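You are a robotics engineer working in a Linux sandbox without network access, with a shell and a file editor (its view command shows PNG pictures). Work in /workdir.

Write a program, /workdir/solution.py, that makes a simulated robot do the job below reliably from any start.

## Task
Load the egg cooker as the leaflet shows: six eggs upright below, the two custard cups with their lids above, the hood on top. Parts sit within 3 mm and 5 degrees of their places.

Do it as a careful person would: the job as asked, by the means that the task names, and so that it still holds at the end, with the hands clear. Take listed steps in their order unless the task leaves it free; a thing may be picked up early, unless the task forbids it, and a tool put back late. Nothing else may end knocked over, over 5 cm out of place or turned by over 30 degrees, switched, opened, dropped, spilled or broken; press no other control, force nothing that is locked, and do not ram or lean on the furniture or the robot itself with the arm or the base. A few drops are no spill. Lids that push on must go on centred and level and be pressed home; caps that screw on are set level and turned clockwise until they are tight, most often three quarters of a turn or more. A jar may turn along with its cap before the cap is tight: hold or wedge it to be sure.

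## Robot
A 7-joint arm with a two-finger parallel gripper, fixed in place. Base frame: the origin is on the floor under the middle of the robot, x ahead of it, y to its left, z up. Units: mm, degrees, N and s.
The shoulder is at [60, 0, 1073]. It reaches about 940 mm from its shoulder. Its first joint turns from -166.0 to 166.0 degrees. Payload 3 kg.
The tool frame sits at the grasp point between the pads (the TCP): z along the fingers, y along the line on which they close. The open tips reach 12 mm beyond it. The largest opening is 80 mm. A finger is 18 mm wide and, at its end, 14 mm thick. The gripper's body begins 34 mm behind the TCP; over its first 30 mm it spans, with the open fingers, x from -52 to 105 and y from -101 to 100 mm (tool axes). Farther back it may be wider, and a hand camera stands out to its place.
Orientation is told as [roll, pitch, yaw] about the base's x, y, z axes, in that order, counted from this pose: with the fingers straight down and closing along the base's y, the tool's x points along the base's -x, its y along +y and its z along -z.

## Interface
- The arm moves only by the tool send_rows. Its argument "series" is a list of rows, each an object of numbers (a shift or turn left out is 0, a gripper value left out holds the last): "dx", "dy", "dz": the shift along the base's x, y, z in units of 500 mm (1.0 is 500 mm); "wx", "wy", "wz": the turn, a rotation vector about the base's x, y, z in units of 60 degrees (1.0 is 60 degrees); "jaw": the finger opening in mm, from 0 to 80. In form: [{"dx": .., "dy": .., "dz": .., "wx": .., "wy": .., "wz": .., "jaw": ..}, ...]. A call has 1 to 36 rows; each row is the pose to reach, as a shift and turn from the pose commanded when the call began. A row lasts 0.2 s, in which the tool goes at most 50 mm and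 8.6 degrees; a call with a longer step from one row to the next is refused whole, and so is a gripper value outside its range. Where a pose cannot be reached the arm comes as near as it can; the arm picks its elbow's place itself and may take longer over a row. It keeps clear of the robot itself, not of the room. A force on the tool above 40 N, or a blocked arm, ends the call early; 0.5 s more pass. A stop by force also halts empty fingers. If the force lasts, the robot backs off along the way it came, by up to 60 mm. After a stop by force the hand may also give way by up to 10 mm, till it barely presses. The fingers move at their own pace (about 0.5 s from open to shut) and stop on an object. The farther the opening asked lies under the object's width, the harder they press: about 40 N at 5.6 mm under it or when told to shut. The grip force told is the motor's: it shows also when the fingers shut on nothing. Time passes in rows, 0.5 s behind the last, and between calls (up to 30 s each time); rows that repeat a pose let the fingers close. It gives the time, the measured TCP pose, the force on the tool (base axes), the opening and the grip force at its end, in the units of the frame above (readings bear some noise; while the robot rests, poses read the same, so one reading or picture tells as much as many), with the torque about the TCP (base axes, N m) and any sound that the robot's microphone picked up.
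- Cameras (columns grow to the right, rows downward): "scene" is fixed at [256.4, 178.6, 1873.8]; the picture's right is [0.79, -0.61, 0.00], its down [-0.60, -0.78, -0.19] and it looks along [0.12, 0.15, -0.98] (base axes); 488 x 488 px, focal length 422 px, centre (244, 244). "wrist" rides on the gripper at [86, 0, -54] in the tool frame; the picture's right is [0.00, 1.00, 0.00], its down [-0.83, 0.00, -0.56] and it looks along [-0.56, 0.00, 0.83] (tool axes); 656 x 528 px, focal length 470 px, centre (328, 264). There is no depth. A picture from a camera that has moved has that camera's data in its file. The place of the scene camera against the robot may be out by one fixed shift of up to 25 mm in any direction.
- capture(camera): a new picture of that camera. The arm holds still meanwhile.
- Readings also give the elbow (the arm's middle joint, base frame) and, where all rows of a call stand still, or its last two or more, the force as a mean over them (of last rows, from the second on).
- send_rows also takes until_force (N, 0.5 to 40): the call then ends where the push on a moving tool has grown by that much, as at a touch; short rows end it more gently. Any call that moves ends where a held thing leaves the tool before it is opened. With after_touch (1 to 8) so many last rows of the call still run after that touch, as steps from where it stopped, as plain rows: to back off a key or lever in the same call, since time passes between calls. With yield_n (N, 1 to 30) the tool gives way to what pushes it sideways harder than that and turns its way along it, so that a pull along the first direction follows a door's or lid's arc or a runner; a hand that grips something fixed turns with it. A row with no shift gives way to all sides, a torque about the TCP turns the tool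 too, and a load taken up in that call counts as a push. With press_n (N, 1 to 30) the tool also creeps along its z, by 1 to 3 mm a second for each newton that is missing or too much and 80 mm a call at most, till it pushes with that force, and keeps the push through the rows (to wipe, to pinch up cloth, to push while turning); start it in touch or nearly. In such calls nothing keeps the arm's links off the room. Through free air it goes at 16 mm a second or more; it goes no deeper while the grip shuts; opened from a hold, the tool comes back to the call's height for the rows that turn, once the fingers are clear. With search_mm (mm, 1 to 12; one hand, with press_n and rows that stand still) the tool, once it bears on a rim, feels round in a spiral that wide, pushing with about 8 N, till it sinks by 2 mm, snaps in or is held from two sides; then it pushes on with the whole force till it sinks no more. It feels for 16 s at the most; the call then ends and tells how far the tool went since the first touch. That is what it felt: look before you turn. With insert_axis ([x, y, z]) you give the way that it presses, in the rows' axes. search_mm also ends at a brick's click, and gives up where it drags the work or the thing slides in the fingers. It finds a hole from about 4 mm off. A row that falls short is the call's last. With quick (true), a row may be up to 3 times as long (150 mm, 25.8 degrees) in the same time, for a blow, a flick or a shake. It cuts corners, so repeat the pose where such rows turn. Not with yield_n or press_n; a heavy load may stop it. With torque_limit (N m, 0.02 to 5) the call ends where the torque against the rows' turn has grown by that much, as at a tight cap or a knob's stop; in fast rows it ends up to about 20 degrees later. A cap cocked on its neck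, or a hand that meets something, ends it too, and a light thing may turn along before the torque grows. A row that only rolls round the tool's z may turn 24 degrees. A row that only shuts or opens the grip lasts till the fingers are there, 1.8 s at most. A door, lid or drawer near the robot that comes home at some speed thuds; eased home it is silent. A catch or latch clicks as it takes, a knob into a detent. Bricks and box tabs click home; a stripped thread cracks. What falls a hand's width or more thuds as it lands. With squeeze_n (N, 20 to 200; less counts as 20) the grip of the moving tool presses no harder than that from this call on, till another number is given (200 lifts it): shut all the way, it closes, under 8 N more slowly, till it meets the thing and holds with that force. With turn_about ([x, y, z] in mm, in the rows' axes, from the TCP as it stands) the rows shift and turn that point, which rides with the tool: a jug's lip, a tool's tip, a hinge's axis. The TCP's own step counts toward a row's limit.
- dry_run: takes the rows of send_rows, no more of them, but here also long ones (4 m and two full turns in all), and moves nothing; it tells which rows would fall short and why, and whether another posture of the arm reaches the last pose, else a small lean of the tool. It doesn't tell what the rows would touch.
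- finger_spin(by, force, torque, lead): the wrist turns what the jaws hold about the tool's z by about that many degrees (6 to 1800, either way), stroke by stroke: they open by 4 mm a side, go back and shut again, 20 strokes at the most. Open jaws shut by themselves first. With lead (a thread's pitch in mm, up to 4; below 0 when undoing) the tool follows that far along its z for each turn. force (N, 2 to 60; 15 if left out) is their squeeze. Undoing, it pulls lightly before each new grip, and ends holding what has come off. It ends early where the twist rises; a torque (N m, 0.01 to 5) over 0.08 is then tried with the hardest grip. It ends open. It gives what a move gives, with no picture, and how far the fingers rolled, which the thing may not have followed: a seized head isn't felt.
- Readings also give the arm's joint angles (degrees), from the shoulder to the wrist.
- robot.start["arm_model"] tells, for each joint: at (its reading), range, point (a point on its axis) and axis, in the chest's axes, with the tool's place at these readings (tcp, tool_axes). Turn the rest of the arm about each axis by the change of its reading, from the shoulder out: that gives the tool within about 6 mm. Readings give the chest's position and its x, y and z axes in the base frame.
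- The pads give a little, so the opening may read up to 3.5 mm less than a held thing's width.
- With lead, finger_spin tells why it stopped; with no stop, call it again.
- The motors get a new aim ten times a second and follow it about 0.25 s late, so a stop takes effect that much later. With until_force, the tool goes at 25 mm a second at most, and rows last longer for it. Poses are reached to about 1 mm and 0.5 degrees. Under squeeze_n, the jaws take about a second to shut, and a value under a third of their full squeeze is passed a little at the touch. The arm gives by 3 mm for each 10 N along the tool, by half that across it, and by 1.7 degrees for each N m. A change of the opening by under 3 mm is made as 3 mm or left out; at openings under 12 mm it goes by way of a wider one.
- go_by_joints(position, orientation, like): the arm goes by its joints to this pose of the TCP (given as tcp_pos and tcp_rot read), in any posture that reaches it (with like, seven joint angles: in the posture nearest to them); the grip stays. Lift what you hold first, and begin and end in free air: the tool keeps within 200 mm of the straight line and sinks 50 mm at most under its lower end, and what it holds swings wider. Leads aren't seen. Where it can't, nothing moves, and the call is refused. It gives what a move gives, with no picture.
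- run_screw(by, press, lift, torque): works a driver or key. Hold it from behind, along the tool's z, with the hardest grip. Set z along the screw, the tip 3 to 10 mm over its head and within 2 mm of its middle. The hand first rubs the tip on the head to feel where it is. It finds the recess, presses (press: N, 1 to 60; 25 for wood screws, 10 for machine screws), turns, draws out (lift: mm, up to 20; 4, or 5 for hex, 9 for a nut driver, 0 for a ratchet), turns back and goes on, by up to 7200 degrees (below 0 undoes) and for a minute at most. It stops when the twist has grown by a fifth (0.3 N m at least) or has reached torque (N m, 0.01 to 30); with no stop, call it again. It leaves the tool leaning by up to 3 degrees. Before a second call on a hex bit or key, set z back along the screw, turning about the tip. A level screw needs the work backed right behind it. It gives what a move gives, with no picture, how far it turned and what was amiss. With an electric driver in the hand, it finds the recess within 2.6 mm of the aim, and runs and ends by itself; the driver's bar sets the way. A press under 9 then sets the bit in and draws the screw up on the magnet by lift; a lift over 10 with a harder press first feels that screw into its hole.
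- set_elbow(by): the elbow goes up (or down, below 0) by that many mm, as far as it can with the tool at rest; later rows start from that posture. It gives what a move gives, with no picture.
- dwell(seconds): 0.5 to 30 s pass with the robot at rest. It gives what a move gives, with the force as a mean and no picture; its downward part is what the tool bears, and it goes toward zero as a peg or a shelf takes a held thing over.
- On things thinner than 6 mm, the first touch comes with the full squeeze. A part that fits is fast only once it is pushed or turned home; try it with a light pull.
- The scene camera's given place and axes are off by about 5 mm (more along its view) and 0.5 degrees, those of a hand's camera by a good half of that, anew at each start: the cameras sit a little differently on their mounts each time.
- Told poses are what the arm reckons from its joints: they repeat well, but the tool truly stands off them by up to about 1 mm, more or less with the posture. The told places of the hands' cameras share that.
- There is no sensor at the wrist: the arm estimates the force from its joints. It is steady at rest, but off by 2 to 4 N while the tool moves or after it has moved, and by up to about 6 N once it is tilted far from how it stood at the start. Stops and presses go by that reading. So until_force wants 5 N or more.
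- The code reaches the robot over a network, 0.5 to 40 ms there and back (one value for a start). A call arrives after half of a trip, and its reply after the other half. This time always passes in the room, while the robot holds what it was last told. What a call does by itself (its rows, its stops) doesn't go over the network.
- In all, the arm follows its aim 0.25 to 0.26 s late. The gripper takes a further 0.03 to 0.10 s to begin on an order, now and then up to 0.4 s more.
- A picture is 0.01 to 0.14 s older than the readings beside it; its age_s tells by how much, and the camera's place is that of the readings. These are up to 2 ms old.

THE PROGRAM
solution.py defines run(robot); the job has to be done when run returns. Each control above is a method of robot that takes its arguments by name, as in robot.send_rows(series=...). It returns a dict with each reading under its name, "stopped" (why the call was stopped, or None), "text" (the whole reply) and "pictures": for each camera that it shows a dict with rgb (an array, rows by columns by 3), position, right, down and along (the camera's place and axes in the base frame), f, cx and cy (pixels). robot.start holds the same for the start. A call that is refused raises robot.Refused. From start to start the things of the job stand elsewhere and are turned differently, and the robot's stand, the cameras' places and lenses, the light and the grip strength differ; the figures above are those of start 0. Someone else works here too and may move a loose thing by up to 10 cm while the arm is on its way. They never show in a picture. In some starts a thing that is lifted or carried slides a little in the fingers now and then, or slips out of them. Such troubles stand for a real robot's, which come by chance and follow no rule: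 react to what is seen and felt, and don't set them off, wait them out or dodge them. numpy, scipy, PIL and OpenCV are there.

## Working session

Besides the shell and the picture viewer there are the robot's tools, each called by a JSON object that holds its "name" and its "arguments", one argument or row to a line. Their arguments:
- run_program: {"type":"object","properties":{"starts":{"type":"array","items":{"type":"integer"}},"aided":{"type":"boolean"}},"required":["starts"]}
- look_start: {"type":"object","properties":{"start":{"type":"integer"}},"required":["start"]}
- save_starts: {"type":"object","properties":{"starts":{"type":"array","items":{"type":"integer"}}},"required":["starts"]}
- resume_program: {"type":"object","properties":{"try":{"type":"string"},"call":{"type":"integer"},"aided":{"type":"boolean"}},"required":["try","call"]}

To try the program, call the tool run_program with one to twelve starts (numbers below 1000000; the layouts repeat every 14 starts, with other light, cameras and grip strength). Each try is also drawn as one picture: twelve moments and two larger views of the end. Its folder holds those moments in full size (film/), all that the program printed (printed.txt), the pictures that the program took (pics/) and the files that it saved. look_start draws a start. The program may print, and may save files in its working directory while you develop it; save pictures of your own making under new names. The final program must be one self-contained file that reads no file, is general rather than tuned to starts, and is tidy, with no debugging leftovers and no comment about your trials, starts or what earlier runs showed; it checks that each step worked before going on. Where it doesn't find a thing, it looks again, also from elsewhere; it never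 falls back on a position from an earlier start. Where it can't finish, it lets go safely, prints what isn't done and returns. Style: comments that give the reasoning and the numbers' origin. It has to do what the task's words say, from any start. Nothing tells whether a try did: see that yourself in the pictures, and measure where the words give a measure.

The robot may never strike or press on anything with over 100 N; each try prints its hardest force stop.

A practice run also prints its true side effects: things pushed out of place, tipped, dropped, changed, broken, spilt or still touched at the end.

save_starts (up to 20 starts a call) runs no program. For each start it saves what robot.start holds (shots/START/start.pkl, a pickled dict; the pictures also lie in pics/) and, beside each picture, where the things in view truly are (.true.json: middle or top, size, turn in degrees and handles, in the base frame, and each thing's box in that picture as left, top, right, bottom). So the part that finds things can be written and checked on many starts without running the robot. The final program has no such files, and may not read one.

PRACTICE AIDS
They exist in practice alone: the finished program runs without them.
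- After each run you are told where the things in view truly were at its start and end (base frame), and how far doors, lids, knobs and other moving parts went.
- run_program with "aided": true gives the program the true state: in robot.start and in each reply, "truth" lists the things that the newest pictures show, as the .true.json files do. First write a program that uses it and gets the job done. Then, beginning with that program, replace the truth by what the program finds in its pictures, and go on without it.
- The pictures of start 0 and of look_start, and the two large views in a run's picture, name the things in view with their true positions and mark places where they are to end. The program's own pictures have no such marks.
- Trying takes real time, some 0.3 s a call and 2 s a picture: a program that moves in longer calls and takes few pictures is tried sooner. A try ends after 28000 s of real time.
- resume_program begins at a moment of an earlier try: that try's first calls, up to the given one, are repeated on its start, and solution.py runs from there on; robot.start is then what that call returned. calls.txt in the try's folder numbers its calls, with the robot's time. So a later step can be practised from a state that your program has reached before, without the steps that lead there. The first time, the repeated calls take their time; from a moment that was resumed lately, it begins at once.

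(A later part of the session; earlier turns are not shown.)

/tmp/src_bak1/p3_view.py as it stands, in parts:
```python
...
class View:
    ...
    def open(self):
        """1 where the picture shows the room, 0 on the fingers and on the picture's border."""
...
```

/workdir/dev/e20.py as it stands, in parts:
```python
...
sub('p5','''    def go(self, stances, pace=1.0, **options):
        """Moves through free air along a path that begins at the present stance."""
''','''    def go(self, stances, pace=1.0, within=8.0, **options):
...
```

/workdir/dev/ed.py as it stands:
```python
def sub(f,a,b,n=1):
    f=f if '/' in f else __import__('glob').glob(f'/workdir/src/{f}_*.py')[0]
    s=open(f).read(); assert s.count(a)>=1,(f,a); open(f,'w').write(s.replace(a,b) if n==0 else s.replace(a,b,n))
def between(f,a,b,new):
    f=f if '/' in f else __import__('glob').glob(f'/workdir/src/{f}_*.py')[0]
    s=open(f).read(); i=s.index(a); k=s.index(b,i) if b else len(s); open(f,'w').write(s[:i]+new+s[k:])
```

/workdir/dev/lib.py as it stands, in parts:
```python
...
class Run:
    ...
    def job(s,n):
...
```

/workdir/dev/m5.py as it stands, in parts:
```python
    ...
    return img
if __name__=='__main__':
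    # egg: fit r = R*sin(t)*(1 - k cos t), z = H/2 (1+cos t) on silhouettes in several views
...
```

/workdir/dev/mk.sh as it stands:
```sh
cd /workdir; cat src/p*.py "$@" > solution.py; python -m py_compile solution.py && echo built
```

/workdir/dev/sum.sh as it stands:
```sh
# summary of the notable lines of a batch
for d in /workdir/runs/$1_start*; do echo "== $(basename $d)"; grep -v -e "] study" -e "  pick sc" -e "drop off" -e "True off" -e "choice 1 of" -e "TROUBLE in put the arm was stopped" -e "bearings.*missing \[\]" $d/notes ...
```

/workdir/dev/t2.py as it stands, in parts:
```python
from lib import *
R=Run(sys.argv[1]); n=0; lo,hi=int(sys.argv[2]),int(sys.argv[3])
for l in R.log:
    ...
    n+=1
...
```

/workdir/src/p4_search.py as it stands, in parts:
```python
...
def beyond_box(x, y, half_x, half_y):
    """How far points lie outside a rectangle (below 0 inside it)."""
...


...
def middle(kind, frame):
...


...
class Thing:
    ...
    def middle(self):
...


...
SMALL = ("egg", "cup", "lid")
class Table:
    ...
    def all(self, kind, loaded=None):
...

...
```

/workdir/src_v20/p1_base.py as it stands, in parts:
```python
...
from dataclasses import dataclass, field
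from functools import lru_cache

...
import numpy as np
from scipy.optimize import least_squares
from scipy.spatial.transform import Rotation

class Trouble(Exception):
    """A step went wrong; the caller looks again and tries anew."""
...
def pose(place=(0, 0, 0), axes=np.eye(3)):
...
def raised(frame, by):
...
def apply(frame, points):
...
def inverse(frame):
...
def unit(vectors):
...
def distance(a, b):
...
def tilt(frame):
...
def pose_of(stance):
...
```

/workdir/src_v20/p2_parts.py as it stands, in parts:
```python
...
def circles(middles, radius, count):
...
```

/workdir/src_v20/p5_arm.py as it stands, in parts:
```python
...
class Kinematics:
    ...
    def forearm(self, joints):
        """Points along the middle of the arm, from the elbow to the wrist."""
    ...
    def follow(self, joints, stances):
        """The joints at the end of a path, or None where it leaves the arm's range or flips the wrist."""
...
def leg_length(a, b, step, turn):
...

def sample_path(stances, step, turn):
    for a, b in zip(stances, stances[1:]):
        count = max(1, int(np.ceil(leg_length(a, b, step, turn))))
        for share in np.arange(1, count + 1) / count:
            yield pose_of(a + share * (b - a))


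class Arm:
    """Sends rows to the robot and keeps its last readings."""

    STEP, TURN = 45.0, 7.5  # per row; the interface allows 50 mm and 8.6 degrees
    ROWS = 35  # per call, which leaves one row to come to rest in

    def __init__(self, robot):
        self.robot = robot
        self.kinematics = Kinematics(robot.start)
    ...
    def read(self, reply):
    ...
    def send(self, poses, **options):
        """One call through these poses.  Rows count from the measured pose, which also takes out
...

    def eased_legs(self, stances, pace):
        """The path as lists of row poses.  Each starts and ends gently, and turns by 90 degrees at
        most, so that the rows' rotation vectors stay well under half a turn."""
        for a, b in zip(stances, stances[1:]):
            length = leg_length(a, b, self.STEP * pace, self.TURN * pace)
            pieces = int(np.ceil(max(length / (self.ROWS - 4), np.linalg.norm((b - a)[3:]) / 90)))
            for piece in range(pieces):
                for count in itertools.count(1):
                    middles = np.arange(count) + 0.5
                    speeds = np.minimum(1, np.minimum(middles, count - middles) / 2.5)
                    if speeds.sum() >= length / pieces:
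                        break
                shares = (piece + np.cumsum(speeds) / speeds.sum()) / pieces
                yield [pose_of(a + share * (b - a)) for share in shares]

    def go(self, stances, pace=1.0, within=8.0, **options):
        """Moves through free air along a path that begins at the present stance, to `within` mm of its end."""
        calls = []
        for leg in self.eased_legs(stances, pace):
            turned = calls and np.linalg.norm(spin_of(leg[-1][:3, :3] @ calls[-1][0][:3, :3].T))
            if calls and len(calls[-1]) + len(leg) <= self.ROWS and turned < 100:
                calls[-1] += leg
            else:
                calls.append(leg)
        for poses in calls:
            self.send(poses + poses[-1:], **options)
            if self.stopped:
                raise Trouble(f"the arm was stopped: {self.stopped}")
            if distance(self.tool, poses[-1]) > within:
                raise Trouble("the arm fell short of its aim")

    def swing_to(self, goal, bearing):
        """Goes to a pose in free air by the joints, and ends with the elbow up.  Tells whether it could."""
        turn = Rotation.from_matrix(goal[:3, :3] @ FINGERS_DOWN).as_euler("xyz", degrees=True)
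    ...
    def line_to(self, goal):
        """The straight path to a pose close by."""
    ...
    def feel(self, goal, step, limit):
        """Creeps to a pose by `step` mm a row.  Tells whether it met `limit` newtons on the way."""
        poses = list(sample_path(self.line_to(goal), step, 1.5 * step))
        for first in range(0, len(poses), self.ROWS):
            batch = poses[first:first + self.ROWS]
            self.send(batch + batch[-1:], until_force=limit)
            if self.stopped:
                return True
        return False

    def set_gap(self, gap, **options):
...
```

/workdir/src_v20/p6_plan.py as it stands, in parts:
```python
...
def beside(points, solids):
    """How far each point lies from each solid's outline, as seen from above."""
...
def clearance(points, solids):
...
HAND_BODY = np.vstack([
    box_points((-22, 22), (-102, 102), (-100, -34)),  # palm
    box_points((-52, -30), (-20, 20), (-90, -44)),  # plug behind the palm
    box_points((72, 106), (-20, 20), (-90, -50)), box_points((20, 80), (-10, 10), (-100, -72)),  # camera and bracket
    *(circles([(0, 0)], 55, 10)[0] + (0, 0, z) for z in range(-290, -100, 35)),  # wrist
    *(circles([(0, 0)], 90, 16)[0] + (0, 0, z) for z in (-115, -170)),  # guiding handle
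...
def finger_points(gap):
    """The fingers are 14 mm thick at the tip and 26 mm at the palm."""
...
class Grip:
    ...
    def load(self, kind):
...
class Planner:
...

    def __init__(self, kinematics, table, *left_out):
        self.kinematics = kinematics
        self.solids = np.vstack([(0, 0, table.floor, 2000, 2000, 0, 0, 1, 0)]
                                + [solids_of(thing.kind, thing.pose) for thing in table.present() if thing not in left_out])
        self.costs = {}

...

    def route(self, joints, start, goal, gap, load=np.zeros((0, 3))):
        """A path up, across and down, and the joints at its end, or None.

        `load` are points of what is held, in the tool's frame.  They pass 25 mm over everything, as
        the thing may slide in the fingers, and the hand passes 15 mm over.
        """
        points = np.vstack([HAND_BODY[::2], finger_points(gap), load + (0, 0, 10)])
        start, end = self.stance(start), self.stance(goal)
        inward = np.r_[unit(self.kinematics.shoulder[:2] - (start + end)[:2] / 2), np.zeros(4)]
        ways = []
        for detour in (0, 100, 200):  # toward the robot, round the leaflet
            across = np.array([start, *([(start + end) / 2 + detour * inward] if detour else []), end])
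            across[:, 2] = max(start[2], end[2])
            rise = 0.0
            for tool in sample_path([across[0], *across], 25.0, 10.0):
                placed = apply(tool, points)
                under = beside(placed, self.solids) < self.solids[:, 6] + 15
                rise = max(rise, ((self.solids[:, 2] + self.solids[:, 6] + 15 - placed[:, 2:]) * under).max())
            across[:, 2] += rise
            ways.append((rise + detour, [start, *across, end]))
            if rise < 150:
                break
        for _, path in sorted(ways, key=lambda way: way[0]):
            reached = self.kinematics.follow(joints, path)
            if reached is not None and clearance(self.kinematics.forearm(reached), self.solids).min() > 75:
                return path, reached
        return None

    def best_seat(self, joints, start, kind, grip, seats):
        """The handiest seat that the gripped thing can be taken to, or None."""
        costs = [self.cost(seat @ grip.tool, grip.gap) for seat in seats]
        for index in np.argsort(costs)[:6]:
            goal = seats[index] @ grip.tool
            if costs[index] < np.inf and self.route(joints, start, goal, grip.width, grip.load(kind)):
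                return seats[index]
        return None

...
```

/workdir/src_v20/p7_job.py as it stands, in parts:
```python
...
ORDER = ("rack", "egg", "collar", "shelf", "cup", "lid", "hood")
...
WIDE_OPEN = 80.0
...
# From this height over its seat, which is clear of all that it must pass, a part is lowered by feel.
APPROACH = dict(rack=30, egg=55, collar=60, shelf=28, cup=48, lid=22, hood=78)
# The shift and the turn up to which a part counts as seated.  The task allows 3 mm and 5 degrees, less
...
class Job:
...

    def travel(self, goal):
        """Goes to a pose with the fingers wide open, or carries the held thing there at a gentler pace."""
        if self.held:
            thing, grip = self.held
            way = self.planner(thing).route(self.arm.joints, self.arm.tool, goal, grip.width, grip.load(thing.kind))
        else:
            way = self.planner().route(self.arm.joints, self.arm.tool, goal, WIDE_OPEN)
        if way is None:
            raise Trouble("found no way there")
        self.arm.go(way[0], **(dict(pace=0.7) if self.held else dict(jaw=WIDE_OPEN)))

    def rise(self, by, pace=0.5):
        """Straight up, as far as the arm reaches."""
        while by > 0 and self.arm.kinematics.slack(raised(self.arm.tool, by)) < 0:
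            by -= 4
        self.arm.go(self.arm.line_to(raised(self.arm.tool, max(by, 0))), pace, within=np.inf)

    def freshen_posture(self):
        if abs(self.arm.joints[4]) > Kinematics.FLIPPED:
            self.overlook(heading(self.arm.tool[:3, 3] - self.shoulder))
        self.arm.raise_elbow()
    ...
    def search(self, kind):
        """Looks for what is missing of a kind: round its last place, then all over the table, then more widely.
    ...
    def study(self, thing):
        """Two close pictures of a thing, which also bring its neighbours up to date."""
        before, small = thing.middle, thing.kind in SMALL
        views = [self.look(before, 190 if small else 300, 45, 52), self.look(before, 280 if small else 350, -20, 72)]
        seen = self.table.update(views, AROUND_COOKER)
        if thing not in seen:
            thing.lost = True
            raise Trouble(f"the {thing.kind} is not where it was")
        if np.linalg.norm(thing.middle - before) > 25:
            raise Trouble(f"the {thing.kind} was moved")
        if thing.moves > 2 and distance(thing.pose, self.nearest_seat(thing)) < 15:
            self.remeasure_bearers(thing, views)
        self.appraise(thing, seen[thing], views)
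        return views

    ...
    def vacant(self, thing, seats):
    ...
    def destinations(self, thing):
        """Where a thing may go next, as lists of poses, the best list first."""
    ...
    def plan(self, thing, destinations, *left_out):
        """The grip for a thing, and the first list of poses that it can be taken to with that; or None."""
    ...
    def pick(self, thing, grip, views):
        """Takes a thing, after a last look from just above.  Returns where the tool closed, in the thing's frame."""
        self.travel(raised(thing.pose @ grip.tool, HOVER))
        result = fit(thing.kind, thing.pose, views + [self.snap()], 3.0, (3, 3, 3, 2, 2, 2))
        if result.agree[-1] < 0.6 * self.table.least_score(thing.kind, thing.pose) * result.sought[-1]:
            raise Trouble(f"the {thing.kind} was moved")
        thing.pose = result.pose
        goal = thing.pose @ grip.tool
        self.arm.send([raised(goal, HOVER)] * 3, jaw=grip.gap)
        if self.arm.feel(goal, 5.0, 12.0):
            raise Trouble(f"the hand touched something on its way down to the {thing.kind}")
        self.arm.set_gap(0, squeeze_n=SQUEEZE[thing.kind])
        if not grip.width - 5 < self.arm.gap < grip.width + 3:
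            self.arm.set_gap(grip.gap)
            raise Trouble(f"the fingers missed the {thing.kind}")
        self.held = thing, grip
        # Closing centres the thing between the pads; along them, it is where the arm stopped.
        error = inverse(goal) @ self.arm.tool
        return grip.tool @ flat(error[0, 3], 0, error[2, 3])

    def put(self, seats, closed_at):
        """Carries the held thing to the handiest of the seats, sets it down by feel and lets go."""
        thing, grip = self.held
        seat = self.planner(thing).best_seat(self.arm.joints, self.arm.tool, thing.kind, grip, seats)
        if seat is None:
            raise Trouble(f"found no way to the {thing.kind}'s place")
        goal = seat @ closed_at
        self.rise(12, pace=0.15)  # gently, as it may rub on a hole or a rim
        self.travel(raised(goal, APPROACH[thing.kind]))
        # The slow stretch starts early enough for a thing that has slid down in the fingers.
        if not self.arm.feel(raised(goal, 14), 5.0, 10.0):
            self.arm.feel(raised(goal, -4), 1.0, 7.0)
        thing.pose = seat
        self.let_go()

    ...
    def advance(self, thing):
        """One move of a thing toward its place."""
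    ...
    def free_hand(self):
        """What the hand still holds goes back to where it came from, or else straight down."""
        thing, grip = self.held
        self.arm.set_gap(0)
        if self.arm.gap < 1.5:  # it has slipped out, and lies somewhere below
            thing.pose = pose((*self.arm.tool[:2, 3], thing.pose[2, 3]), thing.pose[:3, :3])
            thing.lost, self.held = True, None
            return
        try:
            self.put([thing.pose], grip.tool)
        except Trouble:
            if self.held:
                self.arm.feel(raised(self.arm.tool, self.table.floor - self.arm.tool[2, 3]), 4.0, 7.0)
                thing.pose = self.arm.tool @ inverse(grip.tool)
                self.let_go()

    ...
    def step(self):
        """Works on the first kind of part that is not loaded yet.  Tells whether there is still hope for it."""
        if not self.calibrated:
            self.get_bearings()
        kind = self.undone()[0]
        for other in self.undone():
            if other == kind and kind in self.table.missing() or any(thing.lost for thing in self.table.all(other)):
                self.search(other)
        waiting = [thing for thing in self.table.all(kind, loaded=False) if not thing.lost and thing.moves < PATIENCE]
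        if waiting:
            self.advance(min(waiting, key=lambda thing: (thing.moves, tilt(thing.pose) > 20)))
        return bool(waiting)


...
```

```bash
cd /workdir/dev && cat s1.py && python s1.py | tail -40; sh sum.sh 020 150 | head -80
```

```text
from lib import *
for d in sorted(glob.glob('/workdir/runs/01[3-9]_start*')+glob.glob('/workdir/runs/02*_start*')):
    f=d+'/log.pkl'
    if not os.path.exists(f): continue
    L=pickle.load(open(f,'rb'))['log']; notes=open(d+'/notes.txt').read()
    last=None
    for i,l in enumerate(L):
        if l[0]=='send_rows' and l[1].get('squeeze_n'): last=l[2]
        if l[0]=='send_rows' and 'left the tool' in (l[2]['stopped'] or ''):
            p=np.array(l[2]['tcp_pos'])-last['tcp_pos']
            print(os.path.basename(d),'gap %.0f'%last['finger_gap'],'rise %.0f'%p[2],'across %.0f'%np.hypot(*p[:2]),'dt %.1f'%(l[2]['clock']-last['clock']),l[2]['stopped'][:18],'sound:',l[2].get('sound') or l[2].get('sounds'))
013_start1 gap 28 rise 80 across 1 dt 5.3 stopped in row 8:  sound: None
015_start12 gap 9 rise 122 across 4 dt 3.5 stopped in row 7:  sound: None
015_start12 gap 14 rise 122 across 1 dt 3.2 stopped in row 6:  sound: None
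016_start144 gap 41 rise 84 across 1 dt 4.3 stopped in row 4:  sound: None
016_start157 gap 14 rise 97 across 0 dt 3.8 stopped in row 5:  sound: None
017_start168 gap 14 rise 113 across 1 dt 3.3 stopped in row 5:  sound: None
017_start173 gap 14 rise 144 across 1 dt 3.5 stopped in row 6:  sound: None
018_start205 gap 15 rise 12 across 1 dt 1.5 stopped in row 6:  sound: None
019_start209 gap 14 rise 97 across 759 dt 11.3 stopped in row 34: sound: None
019_start209 gap 55 rise 136 across 0 dt 3.5 stopped in row 6:  sound: None
019_start209 gap 55 rise 88 across 0 dt 3.3 stopped in row 4:  sound: None
020_start210 gap 14 rise 77 across 0 dt 3.0 stopped in row 4:  sound: None
020_start211 gap 42 rise 73 across 1 dt 3.3 stopped in row 6:  sound: None
020_start211 gap 41 rise 104 across 0 dt 3.3 stopped in row 6:  sound: None
020_start213 gap 14 rise 168 across 1 dt 3.5 stopped in row 7:  sound: None
== 020_start170
[78|p29] TROUBLE in pick the egg was moved
[181|p54]  check egg False off [ 3.9 -0.7 -0.8] 42.5 true-est [-0.7  0.6 -0.1] tilt 42/42.5 | free 0.79  
[227|p66]  check egg False off [ 3.5 -0.1 -0.6] 43.0 true-est [-0.3  0.9 -0.3] tilt 42/43.0 | free 0.85  
[388|p104] cpu 56 MB 255 undone [] clock [882.8]
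== 020_start210
[326|p89]   STOP: stopped in row 4: the held thing left the tool [0.7, 0.9, 0.3] gap 0.0
[334|p91] SEARCH hood missing []
[357|p96] cpu 47 MB 259 undone [] clock [803.1]
== 020_start211
[99|p34] TROUBLE in pick the egg was moved
[154|p47]   STOP: stopped in row 6: the held thing left the tool [1.2, -0.9, -2.9] gap 27.9
[290|p80]   STOP: stopped in row 6: the held thing left the tool [472.8, 82.9, 889.2] [-0.2, -1.1, -2.4] gap 30.9
[304|p82] TROUBLE in study the egg is not where it was
[311|p84] SEARCH egg missing []
[315|p86] TROUBLE in study the egg is not where it was
[322|p88] SEARCH egg missing []
[326|p90] TROUBLE in study the egg is not where it was
[333|p92] SEARCH egg missing []
[337|p94] TROUBLE in study the egg is not where it was
[344|p96] SEARCH egg missing []
[346|p96] cpu 54 MB 260 undone ['egg', 'collar', 'shelf', 'cup', 'lid', 'hood'] clock [744.0]
== 020_start212
[100|p34] TROUBLE in pick the egg was moved
[166|p51] TROUBLE in study the egg was moved
[392|p106] cpu 53 MB 257 undone [] clock [883.2]
== 020_start213
[259|p74] TROUBLE in pick the shelf was moved
[266|p76] TROUBLE in study the shelf was moved
[378|p104]   STOP: stopped in row 7: the held thing left the tool [868.9, 242.2, 1002.7] [-0.1, -1.4, -2.1] gap 0.0
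[386|p106] SEARCH hood missing []
[409|p111] cpu 55 MB 261 undone [] clock [915.4]
== 020_start214
[329|p91] cpu 49 MB 259 undone [] clock [744.4]
== 020_start215
[34|p16] bearings fix [-1.5  0.9 -5.4] floor 749.7 missing ['tray']
[150|p46]  check egg False off [-1.   0.8 -1.5] 3.1 true-est [ 0.2 -0.1 -1. ] tilt 3/3.1 | free 0.93  
[172|p51]  check egg False off [-0.7 -0.7 -0.7] 5.8 true-est [ 0.4 -0.2 -1.7] tilt 6/5.7 | free 0.90  
[180|p55]  check egg False off [-0.6 -0.5 -0.7] 5.5 true-est [ 0.3 -0.4 -1.7] tilt 6/5.4 | free 0.91  
[337|p93] cpu 55 MB 266 undone [] clock [756.7]
== 020_start216
[111|p36]  check egg False off [ 1.7  0.3 -1.6] 3.3 true-est [-0.5 -0.8 -1.1] tilt 3/3.2 | free 0.89  
[130|p41]  check egg False off [-0.2 -2.3 -0.8] 10.9 true-est [ 0.4  0.4 -2. ] tilt 11/10.9 | free 0.85  
[177|p55]  check egg False off [ 1.  -1.2 -1.4] 9.7 true-est [-0.8 -0.7 -1.4] tilt 11/9.7 | free 0.93  
[223|p66] TROUBLE in pick the fingers missed the collar
[230|p68] TROUBLE in study the collar was moved
[374|p103] cpu 58 MB 265 undone [] clock [852.9]
== 020_start217
[130|p41]  check egg False off [ 1.6 -0.  -1.4] 6.8 true-est [-0.   0.  -0.4] tilt 6/6.8 | free 0.92  
[174|p53]  check egg False off [ 1.6 -0.1 -1.2] 6.2 true-est [-0.   0.1 -0.6] tilt 6/6.2 | free 0.88  
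[350|p96] cpu 52 MB 254 undone [] clock [798.5]
== 020_start218
[358|p96] cpu 47 MB 257 undone [] clock [804.0]
```

```bash
cd /workdir/dev && cat > s3.py <<'E'
import glob,re,collections,numpy as np
D=collections.defaultdict(list)
for d in sorted(glob.glob('/workdir/runs/01[567]_start*')+glob.glob('/workdir/runs/020_start*')):
    kind=None
    try: L=open(d+'/notes.txt').read().splitlines()
    except: continue
    for l in L:
        m=re.search(r'\] study (\w+)',l)
        if m: kind=m.group(1)
        m=re.search(r'drop off-seat \[([^\]]*)\]',l)
        if m: D[kind].append((float(m.group(1).split()[2]),d[-12:]))
for k,v in D.items():
    z=np.array([a for a,_ in v]); print(k,len(z),np.percentile(z,[0,10,50,90]).round(1),sorted(v)[-5:])
E
python s3.py; cat drop.py | head -50
```

```text
rack 32 [-1.5 -1.1 -0.6 -0.2] [(-0.2, '015_start148'), (-0.2, '020_start218'), (0.1, '020_start215'), (0.4, '016_start141'), (0.6, '016_start153')]
egg 273 [-3.7 -1.5 -0.6  0.3] [(1.4, '017_start179'), (2.1, '017_start175'), (2.6, '020_start211'), (4.5, '020_start211'), (27.5, '020_start211')]
collar 30 [-2.4 -1.5 -0.1  0.5] [(0.5, '015_start145'), (0.5, '017_start179'), (0.7, '020_start212'), (0.8, '/015_start12'), (1.0, '016_start150')]
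shelf 30 [-2.1 -1.6 -0.7 -0.2] [(-0.3, '020_start212'), (-0.2, '016_start153'), (-0.2, '017_start168'), (0.2, '016_start150'), (0.2, '016_start156')]
cup 60 [-1.4 -1.  -0.4  0.5] [(0.6, '016_start156'), (0.7, '020_start216'), (0.8, '017_start167'), (0.9, '017_start167'), (1.2, '015_start148')]
lid 60 [-1.5 -1.  -0.2  0.4] [(0.4, '020_start210'), (0.5, '020_start218'), (0.6, '016_start149'), (0.7, '020_start210'), (0.7, '020_start214')]
hood 30 [-3.  -1.9 -1.6 -0.8] [(-0.8, '016_start150'), (-0.8, '017_start171'), (-0.7, '016_start156'), (-0.1, '017_start177'), (5.0, '017_start174')]

# ---- experiment: from what height does an egg break?
def _run(robot):
    job=Job(robot); job.get_bearings()
    for egg in [e for e in job.table.all('egg') if e.middle[2]<778][:3]:
        for h in (30,37,44,50,56):
            try:
                egg.moves=0
                views=job.study(egg); job.freshen_posture()
                plan=job.plan(egg,[[egg.pose]])
                if not plan: break
                job.pick(egg,plan[0],views); z=egg.middle[2]; t=tilt(egg.pose)
                job.rise(h,.3); n=len(LOG); job.arm.set_gap(80); job.held=None; robot.dwell(seconds=1)
                heard=[l[2].get('heard') for l in LOG[n:] if l[2].get('heard')]
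                print('egg from z %.0f tilt %.0f dropped %d'%(z,t,h),heard)
                job.rise(40)
                if any('crash' in x for x in heard): job.table.things.remove(egg); COUNTS['egg']-=1; break
            except Trouble as e:
                print(e); job.withdraw()
                if egg.lost: job.search('egg')
```

```bash
cd /workdir/dev && cat > e26.py <<'E'
from ed import *
sub('p1','from functools import lru_cache','from functools import cached_property, lru_cache')
sub('p1','from scipy.optimize import least_squares\n','from scipy.ndimage import maximum_filter1d\n')
between('p5','def sample_path(','class Arm:','''def subdivide(stances, step, turn):
    """The same path in legs of at most `step` mm and `turn` degrees."""
    legs = [np.linspace(a, b, int(leg_length(a, b, step, turn)) + 2)[1:] for a, b in zip(stances, stances[1:])]
    return np.vstack([stances[0], *legs])


def sample_path(stances, step, turn):
    return [pose_of(stance) for stance in subdivide(stances, step, turn)[1:]]


''')
sub('p5','''        for poses in calls:
            self.send(poses + poses[-1:], **options)
            if self.stopped:
                raise Trouble(f"the arm was stopped: {self.stopped}")
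            if distance(self.tool, poses[-1]) > within:
                raise Trouble("the arm fell short of its aim")
''','''        for poses in calls:
            self.pass_through(poses, within, **options)

    def glide(self, stances):
        """Follows a winding path, slowly enough for the motors' lag not to cut its corners."""
        poses = sample_path(stances, 14.0, 5.0)
        for first in range(0, len(poses), 20):
            self.pass_through(poses[first:first + 20])
''')
sub('p5','''    def eased_legs(''','''    def pass_through(self, poses, within=8.0, **options):
        """One call in free air, which has to end `within` mm of its last pose."""
        self.send(poses + poses[-1:], **options)
        if self.stopped:
            raise Trouble(f"the arm was stopped: {self.stopped}")
        if distance(self.tool, poses[-1]) > within:
            raise Trouble("the arm fell short of its aim")

    def eased_legs(''')
sub('p5','"""Moves through free air along a path that begins at the present stance, to `within` mm of its end."""','"""Moves through free air along a path that begins at the present stance."""')
sub('p5','poses = list(sample_path(self.line_to(goal), step, 1.5 * step))','poses = sample_path(self.line_to(goal), step, 1.5 * step)')
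sub('p6','''    def __init__(self, kinematics, table, *left_out):
        self.kinematics = kinematics
''','''    MARGIN = 15.0  # by which the hand passes things on its way
    MAP = np.arange(-1400, 1400, 4.0)  # the cells of the terrain, along x and along y

    def __init__(self, kinematics, table, *left_out):
        self.kinematics, self.table = kinematics, table
''')
between('p6','    def route(','    def best_seat(','''    @cached_property
    def terrain(self):
        """For each cell, the least height that is the margin away from every solid."""
        heights = np.full((len(self.MAP),) * 2, self.table.floor + self.MARGIN)
        for solid in self.solids[1:]:
            rounding = solid[6] + self.MARGIN
            size = np.hypot(*solid[3:5]) + solid[5] + rounding
            along_x, along_y = (slice(*np.searchsorted(self.MAP, (at - size, at + size))) for at in solid[:2])
            cells = np.dstack(np.meshgrid(self.MAP[along_x], self.MAP[along_y], indexing="ij"))
            room = rounding ** 2 - beside(cells.reshape(-1, 2), solid[None]).reshape(cells.shape[:2]) ** 2
            heights[along_x, along_y] = np.maximum(heights[along_x, along_y], (solid[2] + np.sqrt(np.abs(room))) * (room > 0))
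        return heights

    def least_heights(self, stances, points):
        """How high the TCP must pass at each stance, for these points of the tool's frame to be clear."""
        placed = np.array([apply(pose_of(stance), points) for stance in stances])
        cells = np.round((placed[..., :2] - self.MAP[0]) / (self.MAP[1] - self.MAP[0])).astype(int)
        return stances[:, 2] + (self.terrain[cells[..., 0], cells[..., 1]] - placed[..., 2]).max(axis=1)

    def first_passable(self, joints, ways):
        """Of (cost, path) pairs, the cheapest path that the arm can follow and the joints at its end, or None."""
        for _, path in sorted(ways, key=lambda way: way[0])[:6]:
            reached = self.kinematics.follow(joints, path)
            if reached is not None and clearance(self.kinematics.forearm(reached), self.solids).min() > 75:
                return path, reached
        return None

    def route(self, joints, start, goal, gap, load=np.zeros((0, 3))):
        """A path up, across and down, and the joints at its end, or None.

        `load` are points of what is held, in the tool's frame.  They pass 10 mm higher than the
        margin asks, as the thing may slide or swivel in the fingers.
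        """
        points = np.vstack([HAND_BODY, finger_points(gap), load + (0, 0, 10)])
        start, end = self.stance(start), self.stance(goal)
        inward = np.r_[unit(self.kinematics.shoulder[:2] - (start + end)[:2] / 2), np.zeros(4)]
        lowest, ways = max(start[2], end[2]), []
        for detour in (0, 100, 200):  # toward the robot, round the leaflet
            across = np.array([start, *([(start + end) / 2 + detour * inward] if detour else []), end])
            across[:, 2] = max(lowest, self.least_heights(subdivide(across, 12.0, 5.0), points).max())
            ways.append((across[0, 2] + detour, [start, *across, end]))
            if across[0, 2] < lowest + 150:
                break
        return self.first_passable(joints, ways)

    def low_route(self, joints, start, goal, gap, load):
        """Like `route`, but round things and close over them, so that a frail load can't fall far.

        It keeps among the things, which is away from the table's edge.
        """
        points = np.vstack([HAND_BODY, finger_points(gap), load + (0, 0, 4)])
        start, end = self.stance(start), self.stance(goal)
        among = cv2.convexHull(np.float32([thing.middle[:2] for thing in self.table.things]))
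        asides = np.pad(circles([(0, 0)], 80, 8)[0], ((0, 0), (0, 3)))
        turning_points = [[[], *([point] for point in stance + asides if cv2.pointPolygonTest(among, point[:2], True) > -25)]
                          for stance in (start, end)]
        ways = []
        for out, back in itertools.product(*turning_points):
            across = subdivide([start, *out, *back, end], 12.0, 5.0)
            across[:, 2] = maximum_filter1d(self.least_heights(across, points), 3)
            across[-1, 2] = max(across[-1, 2], end[2])
            # With the TCP up to 60 mm over the board, the load is about 30 mm over it, which does an egg no harm.
            path = subdivide([start, *across], 14.0, 5.0)
            ways.append((np.sum(1 + np.sqrt(np.maximum(path[:, 2] - self.table.floor - 60, 0))), path))
        return self.first_passable(joints, ways)

''')
between('p7','    def travel(','    def rise(','''    def travel(self, goal):
        """Goes to a pose with the fingers wide open."""
        way = self.planner().route(self.arm.joints, self.arm.tool, goal, WIDE_OPEN)
        if way is None:
            raise Trouble("found no way there")
        self.arm.go(way[0], jaw=WIDE_OPEN)

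    def carry(self, goal):
        """Takes the held thing to a pose, or just above it.  What may break, spill or roll is kept low."""
        thing, grip = self.held
        planner = self.planner(thing)
        journey = self.arm.joints, self.arm.tool, goal, grip.width, grip.load(thing.kind)
        if thing.kind in SMALL and (way := planner.low_route(*journey)):
            self.arm.glide(way[0])
        elif way := planner.route(*journey):
            self.arm.go(way[0], pace=0.7)
        else:
            raise Trouble(f"found no way to carry the {thing.kind}")

''')
sub('p7','self.travel(raised(goal, APPROACH[thing.kind]))','self.carry(raised(goal, APPROACH[thing.kind]))')
sub('p7','egg=55, collar=60','egg=30, collar=60')
sub('p7','''* result.sought[-1]:
            raise''','''* result.sought[-1]:
            thing.lost = True
            raise''')
sub('p7','''            self.arm.set_gap(grip.gap)
            raise Trouble(f"the fingers missed''','''            thing.lost = True
            self.arm.set_gap(grip.gap)
            raise Trouble(f"the fingers missed''')
E
python e26.py && grep -n "least_squares" ../src/*.py; python --version; python t2.py 020_start211 150 160 | cut -c1-260;  python t2.py 020_start211 286 300 | cut -c1-260
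```

```text
Python 3.13.15
150 send_rows 3 {} 52.74135466266833 t 337.1 [751.5, 18.7, 839.1] F [1.1, 0.5, -2.3] gap 55.1 gf 0.0  []
151 send_rows 15 {'until_force': 12.0} None t 340.6 [752.3, 18.3, 768.9] F [0.0, -1.9, -0.7] gap 52.0 gf 0.0  []
152 send_rows 2 {'squeeze_n': 20} 0.0 t 342.1 [752.3, 18.6, 769.1] F [-0.4, -2.3, -2.3] gap 41.5 gf 16.8  []
153 send_rows 6 {} None t 343.9 [751.9, 18.0, 781.0] F [1.4, -1.0, -3.6] gap 41.5 gf 16.9  []
154 send_rows 23 {} None t 345.4 [751.5, 18.4, 841.9] F [1.2, -0.9, -2.9] gap 27.9 gf 0.0 stopped in row 6: the held thing left the tool; the commanded pose is  []
155 send_rows 2 {} 0.0 t 346.3 [751.4, 18.3, 841.9] F [1.8, -1.2, -3.6] gap 3.1 gf 0.2  []
156 send_rows 6 {} None t 348.0 [751.9, 18.3, 853.9] F [-0.1, -1.0, -4.2] gap 0.0 gf 0.2  []
157 send_rows 5 {} None t 349.5 [751.6, 18.3, 824.2] F [1.4, -3.6, 0.0] gap 0.0 gf 0.1  []
158 send_rows 10 {'until_force': 10.0} None t 351.8 [752.4, 19.6, 796.7] F [1.4, -0.9, -1.8] gap 0.0 gf 0.1 stopped in row 9: the force on the tool changed by as much as was aske []
159 send_rows 2 {} 52.74135466266833 t 353.1 [752.6, 19.2, 796.8] F [1.2, -1.0, -2.5] gap 53.0 gf 0.0  []
160 send_rows 7 {} None t 355.1 [751.9, 18.8, 856.9] F [-1.5, -1.6, -2.9] gap 53.0 gf 0.1  []
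clock: 638.6
tcp_pos: [472.8, 82.9, 889.2]
tcp_rot: [-0.2, -10.4, 14.7]
force: [-0.2, -1.1, -2.4]
moment: [0.18, -0.01, 0.0]
finger_gap: 30.9
finger_force: 0.0
joint angles: [-22.3, -3.9, 35.5, 158.9, 9.6, 14.0, -10.5]
elbow: [120.0, 26.9, 1393.0]
joints allow a turn about the tool's z of: [170.0, -200.0]
chest position: [-0.1, 0.1, 1073.0]
chest axes: [[1.0, 0.0, 0.0], [0.0, 1.0, 0.0], [0.0, 0.0, 1.0]]
heard: crash
stopped in row 6: the held thing left the tool; the commanded pose is now the measured one
286 send_rows 3 {} 52.74135466266833 t 630.3 [473.0, 82.9, 854.9] F [-1.5, -0.1, 0.3] gap 55.1 gf 0.1  []
287 send_rows 15 {'until_force': 12.0} None t 633.8 [472.9, 83.1, 785.3] F [-1.5, 0.1, 0.2] gap 52.0 gf 0.1  []
288 send_rows 2 {'squeeze_n': 20} 0.0 t 635.3 [472.9, 83.2, 785.4] F [-1.6, 0.1, 0.1] gap 41.1 gf 19.8  []
289 send_rows 6 {} None t 637.1 [472.9, 82.6, 797.5] F [0.3, -0.5, -1.1] gap 41.1 gf 19.7  []
290 send_rows 22 {} None t 638.6 [472.8, 82.9, 889.2] F [-0.2, -1.1, -2.4] gap 30.9 gf 0.0 stopped in row 6: the held thing left the tool; the commanded pose is  [('heard', 'crash')]
291 send_rows 2 {} 0.0 t 639.5 [472.7, 82.8, 889.5] F [0.9, -0.5, -1.5] gap 7.8 gf 0.2  []
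292 send_rows 6 {} None t 641.2 [472.8, 82.8, 901.1] F [1.5, -1.1, -2.1] gap 0.0 gf 0.0  []
293 send_rows 7 {} None t 643.1 [473.0, 83.6, 839.8] F [0.6, -1.1, -0.4] gap 0.0 gf 0.0  []
294 send_rows 10 {'until_force': 10.0} None t 645.6 [473.4, 82.5, 798.8] F [1.3, 0.8, -0.4] gap 0.0 gf 0.3  []
295 send_rows 19 {'until_force': 7.0} None t 648.9 [473.1, 83.1, 789.4] F [0.9, -1.0, -0.4] gap 0.0 gf 0.1 stopped in row 14: the force on the tool changed by as much as was ask []
296 send_rows 2 {} 52.74135466266833 t 650.2 [473.2, 83.1, 789.4] F [0.8, -1.1, -0.4] gap 52.7 gf 0.0  []
297 send_rows 7 {} None t 652.1 [472.3, 82.8, 850.0] F [0.4, -0.9, -1.8] gap 52.7 gf 0.0  []
298 send_rows 7 {} None t 654.0 [472.6, 82.9, 909.6] F [0.7, -0.5, -1.3] gap 52.7 gf 0.2  []
299 send_rows 9 {} 80.0 t 656.3 [472.7, 82.7, 1121.1] F [0.1, -2.1, -1.9] gap 79.6 gf 0.0  []
300 go_by_joints 0 {'position': [541.0858654652814, 96.64031902235342, 1177.8658435638292], 'orientation': [-1.5902773407317584e-15, 30.200000000000003, 11.344636152098033], 'like': [11.344636152098035, 0, 0, 90, 0, 90, 0]} None t 658.5 [541.1, 96.9, 1178.0] F
clock: 638.6
tcp_pos: [472.8, 82.9, 889.2]
tcp_rot: [-0.2, -10.4, 14.7]
force: [-0.2, -1.1, -2.4]
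moment: [0.18, -0.01, 0.0]
finger_gap: 30.9
finger_force: 0.0
joint angles: [-22.3, -3.9, 35.5, 158.9, 9.6, 14.0, -10.5]
elbow: [120.0, 26.9, 1393.0]
joints allow a turn about the tool's z of: [170.0, -200.0]
chest position: [-0.1, 0.1, 1073.0]
chest axes: [[1.0, 0.0, 0.0], [0.0, 1.0, 0.0], [0.0, 0.0, 1.0]]
heard: crash
stopped in row 6: the held thing left the tool; the commanded pose is now the measured one
```

```bash
cd /workdir/dev && cat > e27.py <<'E'
from ed import *
sub('p7','''        self.arm.set_gap(0)
        if self.arm.gap < 1.5:''','''        self.arm.send([self.arm.tool] * 12)  # empty fingers take 2 s to shut at the least squeeze
        if self.arm.gap < 1.5:''')
sub('p7','''        if waiting:
            self.advance(min(waiting, key=lambda thing: (thing.moves, tilt(thing.pose) > 20)))
''','''        if waiting:  # the one nearest to the cooker goes first, so that the next needn't be lifted over it
            cooker = self.table.one("cooker").pose
            self.advance(min(waiting, key=lambda thing: (thing.moves, tilt(thing.pose) > 20, distance(thing.pose, cooker))))
''')
E
python e27.py && cat > lr.py <<'E'
from lib import *
import time
from multiprocessing import Pool
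def one(run):
    R=Run(run); st=R.states[0]; j=R.job(st['pics']); out=[]; imgs=[]
    cook=j.table.one('cooker').pose; j.bay=j.table.one('rack').pose
    for kind in ORDER:
        for th in sorted(j.table.all(kind),key=lambda t:(tilt(t.pose)>20,distance(t.pose,cook))):
            pl=j.plan(th,j.destinations(th))
            if not pl: out.append((kind,'noplan')); seats=j.vacant(th,j.seats(kind)); th.pose=seats[0]; th.loaded=True; continue
            g,seats=pl; P=j.planner(th); tool=th.pose@g.tool
            way=P.route(j.arm.joints,j.arm.tool,tool,g.gap); seat=P.best_seat(way[1],tool,kind,g,seats)
            if kind in SMALL:
                t0=time.time(); P=j.planner(th); goal=raised(seat@g.tool,APPROACH[kind]); w=P.low_route(way[1],raised(tool,12),goal,g.width,g.load(kind)); dt=time.time()-t0
                if not w: out.append((kind,'fallback'))
                else:
                    path=w[0]; lo=np.array([apply(pose_of(s),g.load(kind))[:,2].min() for s in path])-j.table.floor
                    c=[min(clearance(apply(pose_of(s),np.vstack([HAND_BODY,finger_points(g.width),g.load(kind)])),P.solids)) for s in subdivide(path,4,2)]
                    far=np.array([beyond_box(*apply(inverse(cook),s[:3])[:2],107,75) for s in path])
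                    out.append((kind,'n%d'%len(path),'hi%d'%((lo>38)&(far>0)).sum(),'max%d'%lo.max(),'c%.0f'%min(c[8:-8]),'%.1fs'%dt))
                    if len(imgs)<10:
                        T=np.clip((P.terrain-j.table.floor-15)*2,0,255).astype(np.uint8); im=cv2.cvtColor(cv2.resize(T,None,fx=1,fy=1),cv2.COLOR_GRAY2RGB)
                        for s,l in zip(path,lo): cv2.circle(im,(int((s[1]+1400)/4),int((s[0]+1400)/4)),1,(0,255,0) if l<=38 else (255,0,0),-1)
                        imgs.append(im[370:640,230:530][::-1,::-1])
            th.pose=seat; th.loaded=True
            if kind=='egg' and (tilt(seat)>5 or seat[2,3]<j.table.floor+30):
                th.pose=j.vacant(th,j.seats('egg'))[0]
    cv2.imwrite(f'/workdir/view/lr_{run}.png',np.vstack([np.hstack((imgs+imgs)[:5]),np.hstack((imgs+imgs)[5:10])])[...,::-1])
    return run,out
if __name__=='__main__':
    runs=[os.path.basename(d) for p in sys.argv[1:] for d in sorted(glob.glob('/workdir/runs/'+p))]
    with Pool(4) as p:
        for r,o in p.imap(one,runs): print(r,' | '.join(' '.join(x) for x in o),flush=True)
E
nproc; time python lr.py '020_start*'
```

```text
2
020_start170 egg n26 hi7 max89 c17 0.3s | egg n31 hi8 max90 c19 0.3s | egg n26 hi7 max78 c17 0.1s | egg n49 hi11 max91 c16 0.2s | egg n29 hi0 max36 c13 0.3s | egg n18 hi1 max38 c19 0.1s | cup n24 hi13 max154 c7 0.3s | cup n25 hi13 max155 c18 0.3s | lid n45 hi15 max166 c16 0.4s | lid n37 hi21 max165 c15 0.2s
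020_start210 egg n27 hi7 max95 c15 0.4s | egg n31 hi6 max93 c16 0.1s | egg n48 hi19 max90 c15 0.2s | egg n36 hi13 max79 c17 0.7s | egg n55 hi19 max79 c15 0.1s | egg n19 hi0 max34 c19 0.0s | cup n36 hi13 max157 c19 0.1s | cup n33 hi13 max166 c19 0.1s | lid n42 hi15 max166 c18 0.2s | lid n35 hi15 max165 c17 0.1s
020_start211 egg n32 hi8 max91 c17 0.3s | egg n31 hi12 max98 c18 0.6s | egg n44 hi12 max94 c16 0.4s | egg n33 hi8 max79 c16 0.5s | egg n51 hi18 max79 c15 0.3s | egg n26 hi0 max37 c15 0.2s | cup n40 hi16 max155 c15 0.5s | cup n42 hi16 max155 c16 0.3s | lid n41 hi21 max166 c15 0.1s | lid n40 hi16 max166 c17 0.1s
020_start212 egg n26 hi13 max95 c13 0.2s | egg n33 hi7 max90 c19 0.1s | egg n32 hi8 max78 c17 0.3s | egg n51 hi12 max91 c15 0.5s | egg n28 hi0 max35 c16 0.3s | egg n18 hi1 max38 c19 0.2s | cup n26 hi14 max155 c9 0.3s | cup n26 hi13 max154 c18 0.1s | lid n42 hi17 max166 c16 0.4s | lid n32 hi21 max166 c15 0.2s
020_start213 egg n31 hi6 max106 c19 0.3s | egg n40 hi9 max90 c18 0.5s | egg n48 hi13 max91 c15 0.8s | egg n37 hi7 max79 c16 0.2s | egg n68 hi22 max78 c15 0.4s | egg n26 hi0 max35 c18 0.1s | cup n36 hi13 max157 c19 0.2s | cup n32 hi13 max165 c19 0.3s | lid n40 hi15 max165 c18 0.5s | lid n48 hi20 max166 c16 0.3s
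020_start214 egg n28 hi7 max90 c19 0.1s | egg n38 hi8 max95 c15 0.2s | egg n38 hi10 max84 c15 0.2s | egg n34 hi8 max79 c19 0.1s | egg n37 hi7 max79 c18 0.5s | egg n22 hi0 max37 c17 0.2s | cup n35 hi13 max157 c19 0.3s | cup n47 hi15 max166 c18 0.3s | lid n36 hi16 max165 c17 0.1s | lid n35 hi19 max166 c16 0.1s
020_start215 egg n23 hi8 max90 c16 0.4s | egg n33 hi7 max101 c15 0.4s | egg n42 hi18 max92 c15 0.1s | egg n29 hi7 max79 c16 0.4s | egg n35 hi10 max80 c16 0.3s | egg n46 hi16 max88 c15 0.3s | cup n30 hi16 max154 c17 0.2s | cup n46 hi38 max154 c7 0.2s | lid n34 hi14 max166 c19 0.3s | lid n33 hi21 max166 c15 0.1s
020_start216 egg n32 hi9 max95 c19 0.3s | egg n39 hi7 max105 c17 0.3s | egg n31 hi11 max79 c17 0.4s | egg n50 hi14 max92 c16 0.4s | egg n38 hi12 max78 c18 0.3s | egg n23 hi1 max40 c19 0.1s | cup n44 hi13 max157 c19 0.4s | cup n33 hi13 max166 c18 0.2s | lid n44 hi17 max165 c15 0.1s | lid n37 hi20 max166 c15 0.1s
020_start217 egg n30 hi7 max90 c16 0.2s | egg n41 hi20 max90 c14 0.2s | egg n50 hi21 max92 c16 0.2s | egg n34 hi27 max79 c18 0.2s | egg n38 hi30 max79 c19 0.2s | egg n30 hi1 max40 c19 0.1s | cup n35 hi12 max157 c19 0.1s | cup n43 hi17 max157 c15 0.2s | lid n28 hi15 max165 c19 0.1s | lid n34 hi16 max166 c17 0.1s
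020_start218 egg n28 hi10 max90 c15 0.3s | egg n38 hi10 max93 c17 0.1s | egg n32 hi6 max78 c19 0.1s | egg n56 hi18 max96 c17 0.2s | egg n29 hi0 max36 c18 0.1s | egg n23 hi0 max36 c19 0.0s | cup n40 hi14 max154 c15 0.2s | cup n34 hi17 max155 c18 0.1s | lid n27 hi14 max165 c18 0.1s | lid n46 hi16 max165 c15 0.1s
real	0m34.626s
user	1m5.653s
sys	0m0.469s
```

View /workdir/view/lr_020_start211.png

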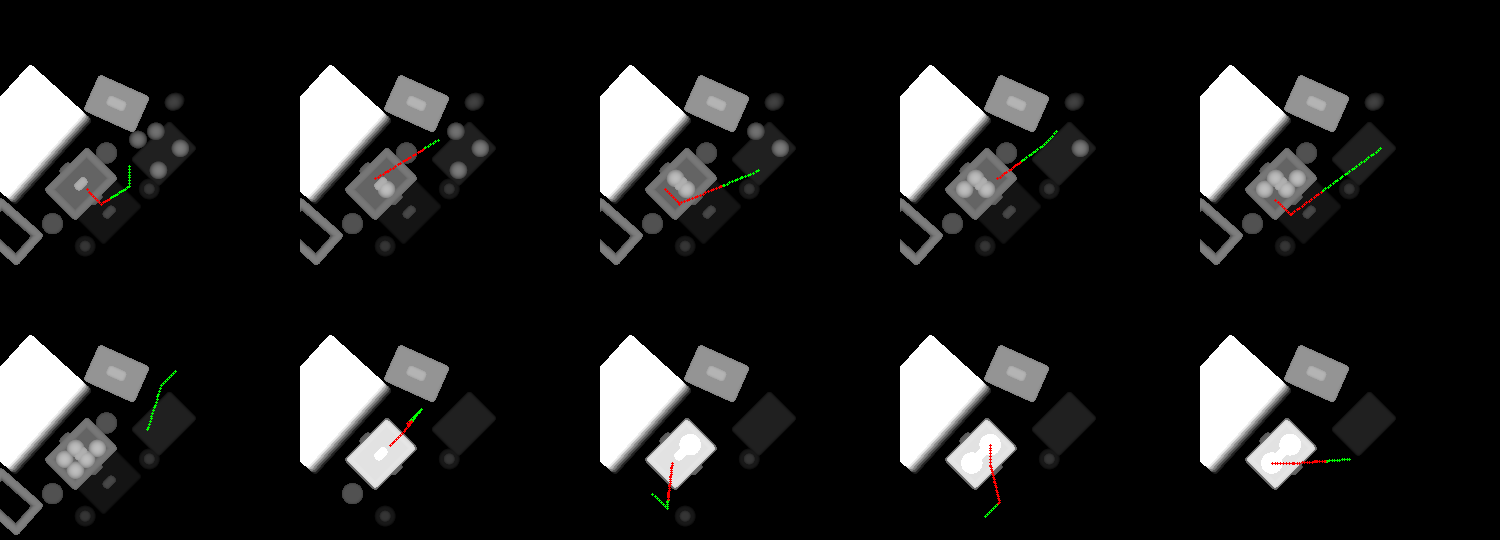

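```bash
cd /workdir && sh dev/mk.sh dev/hook.py
```

```text
built
```

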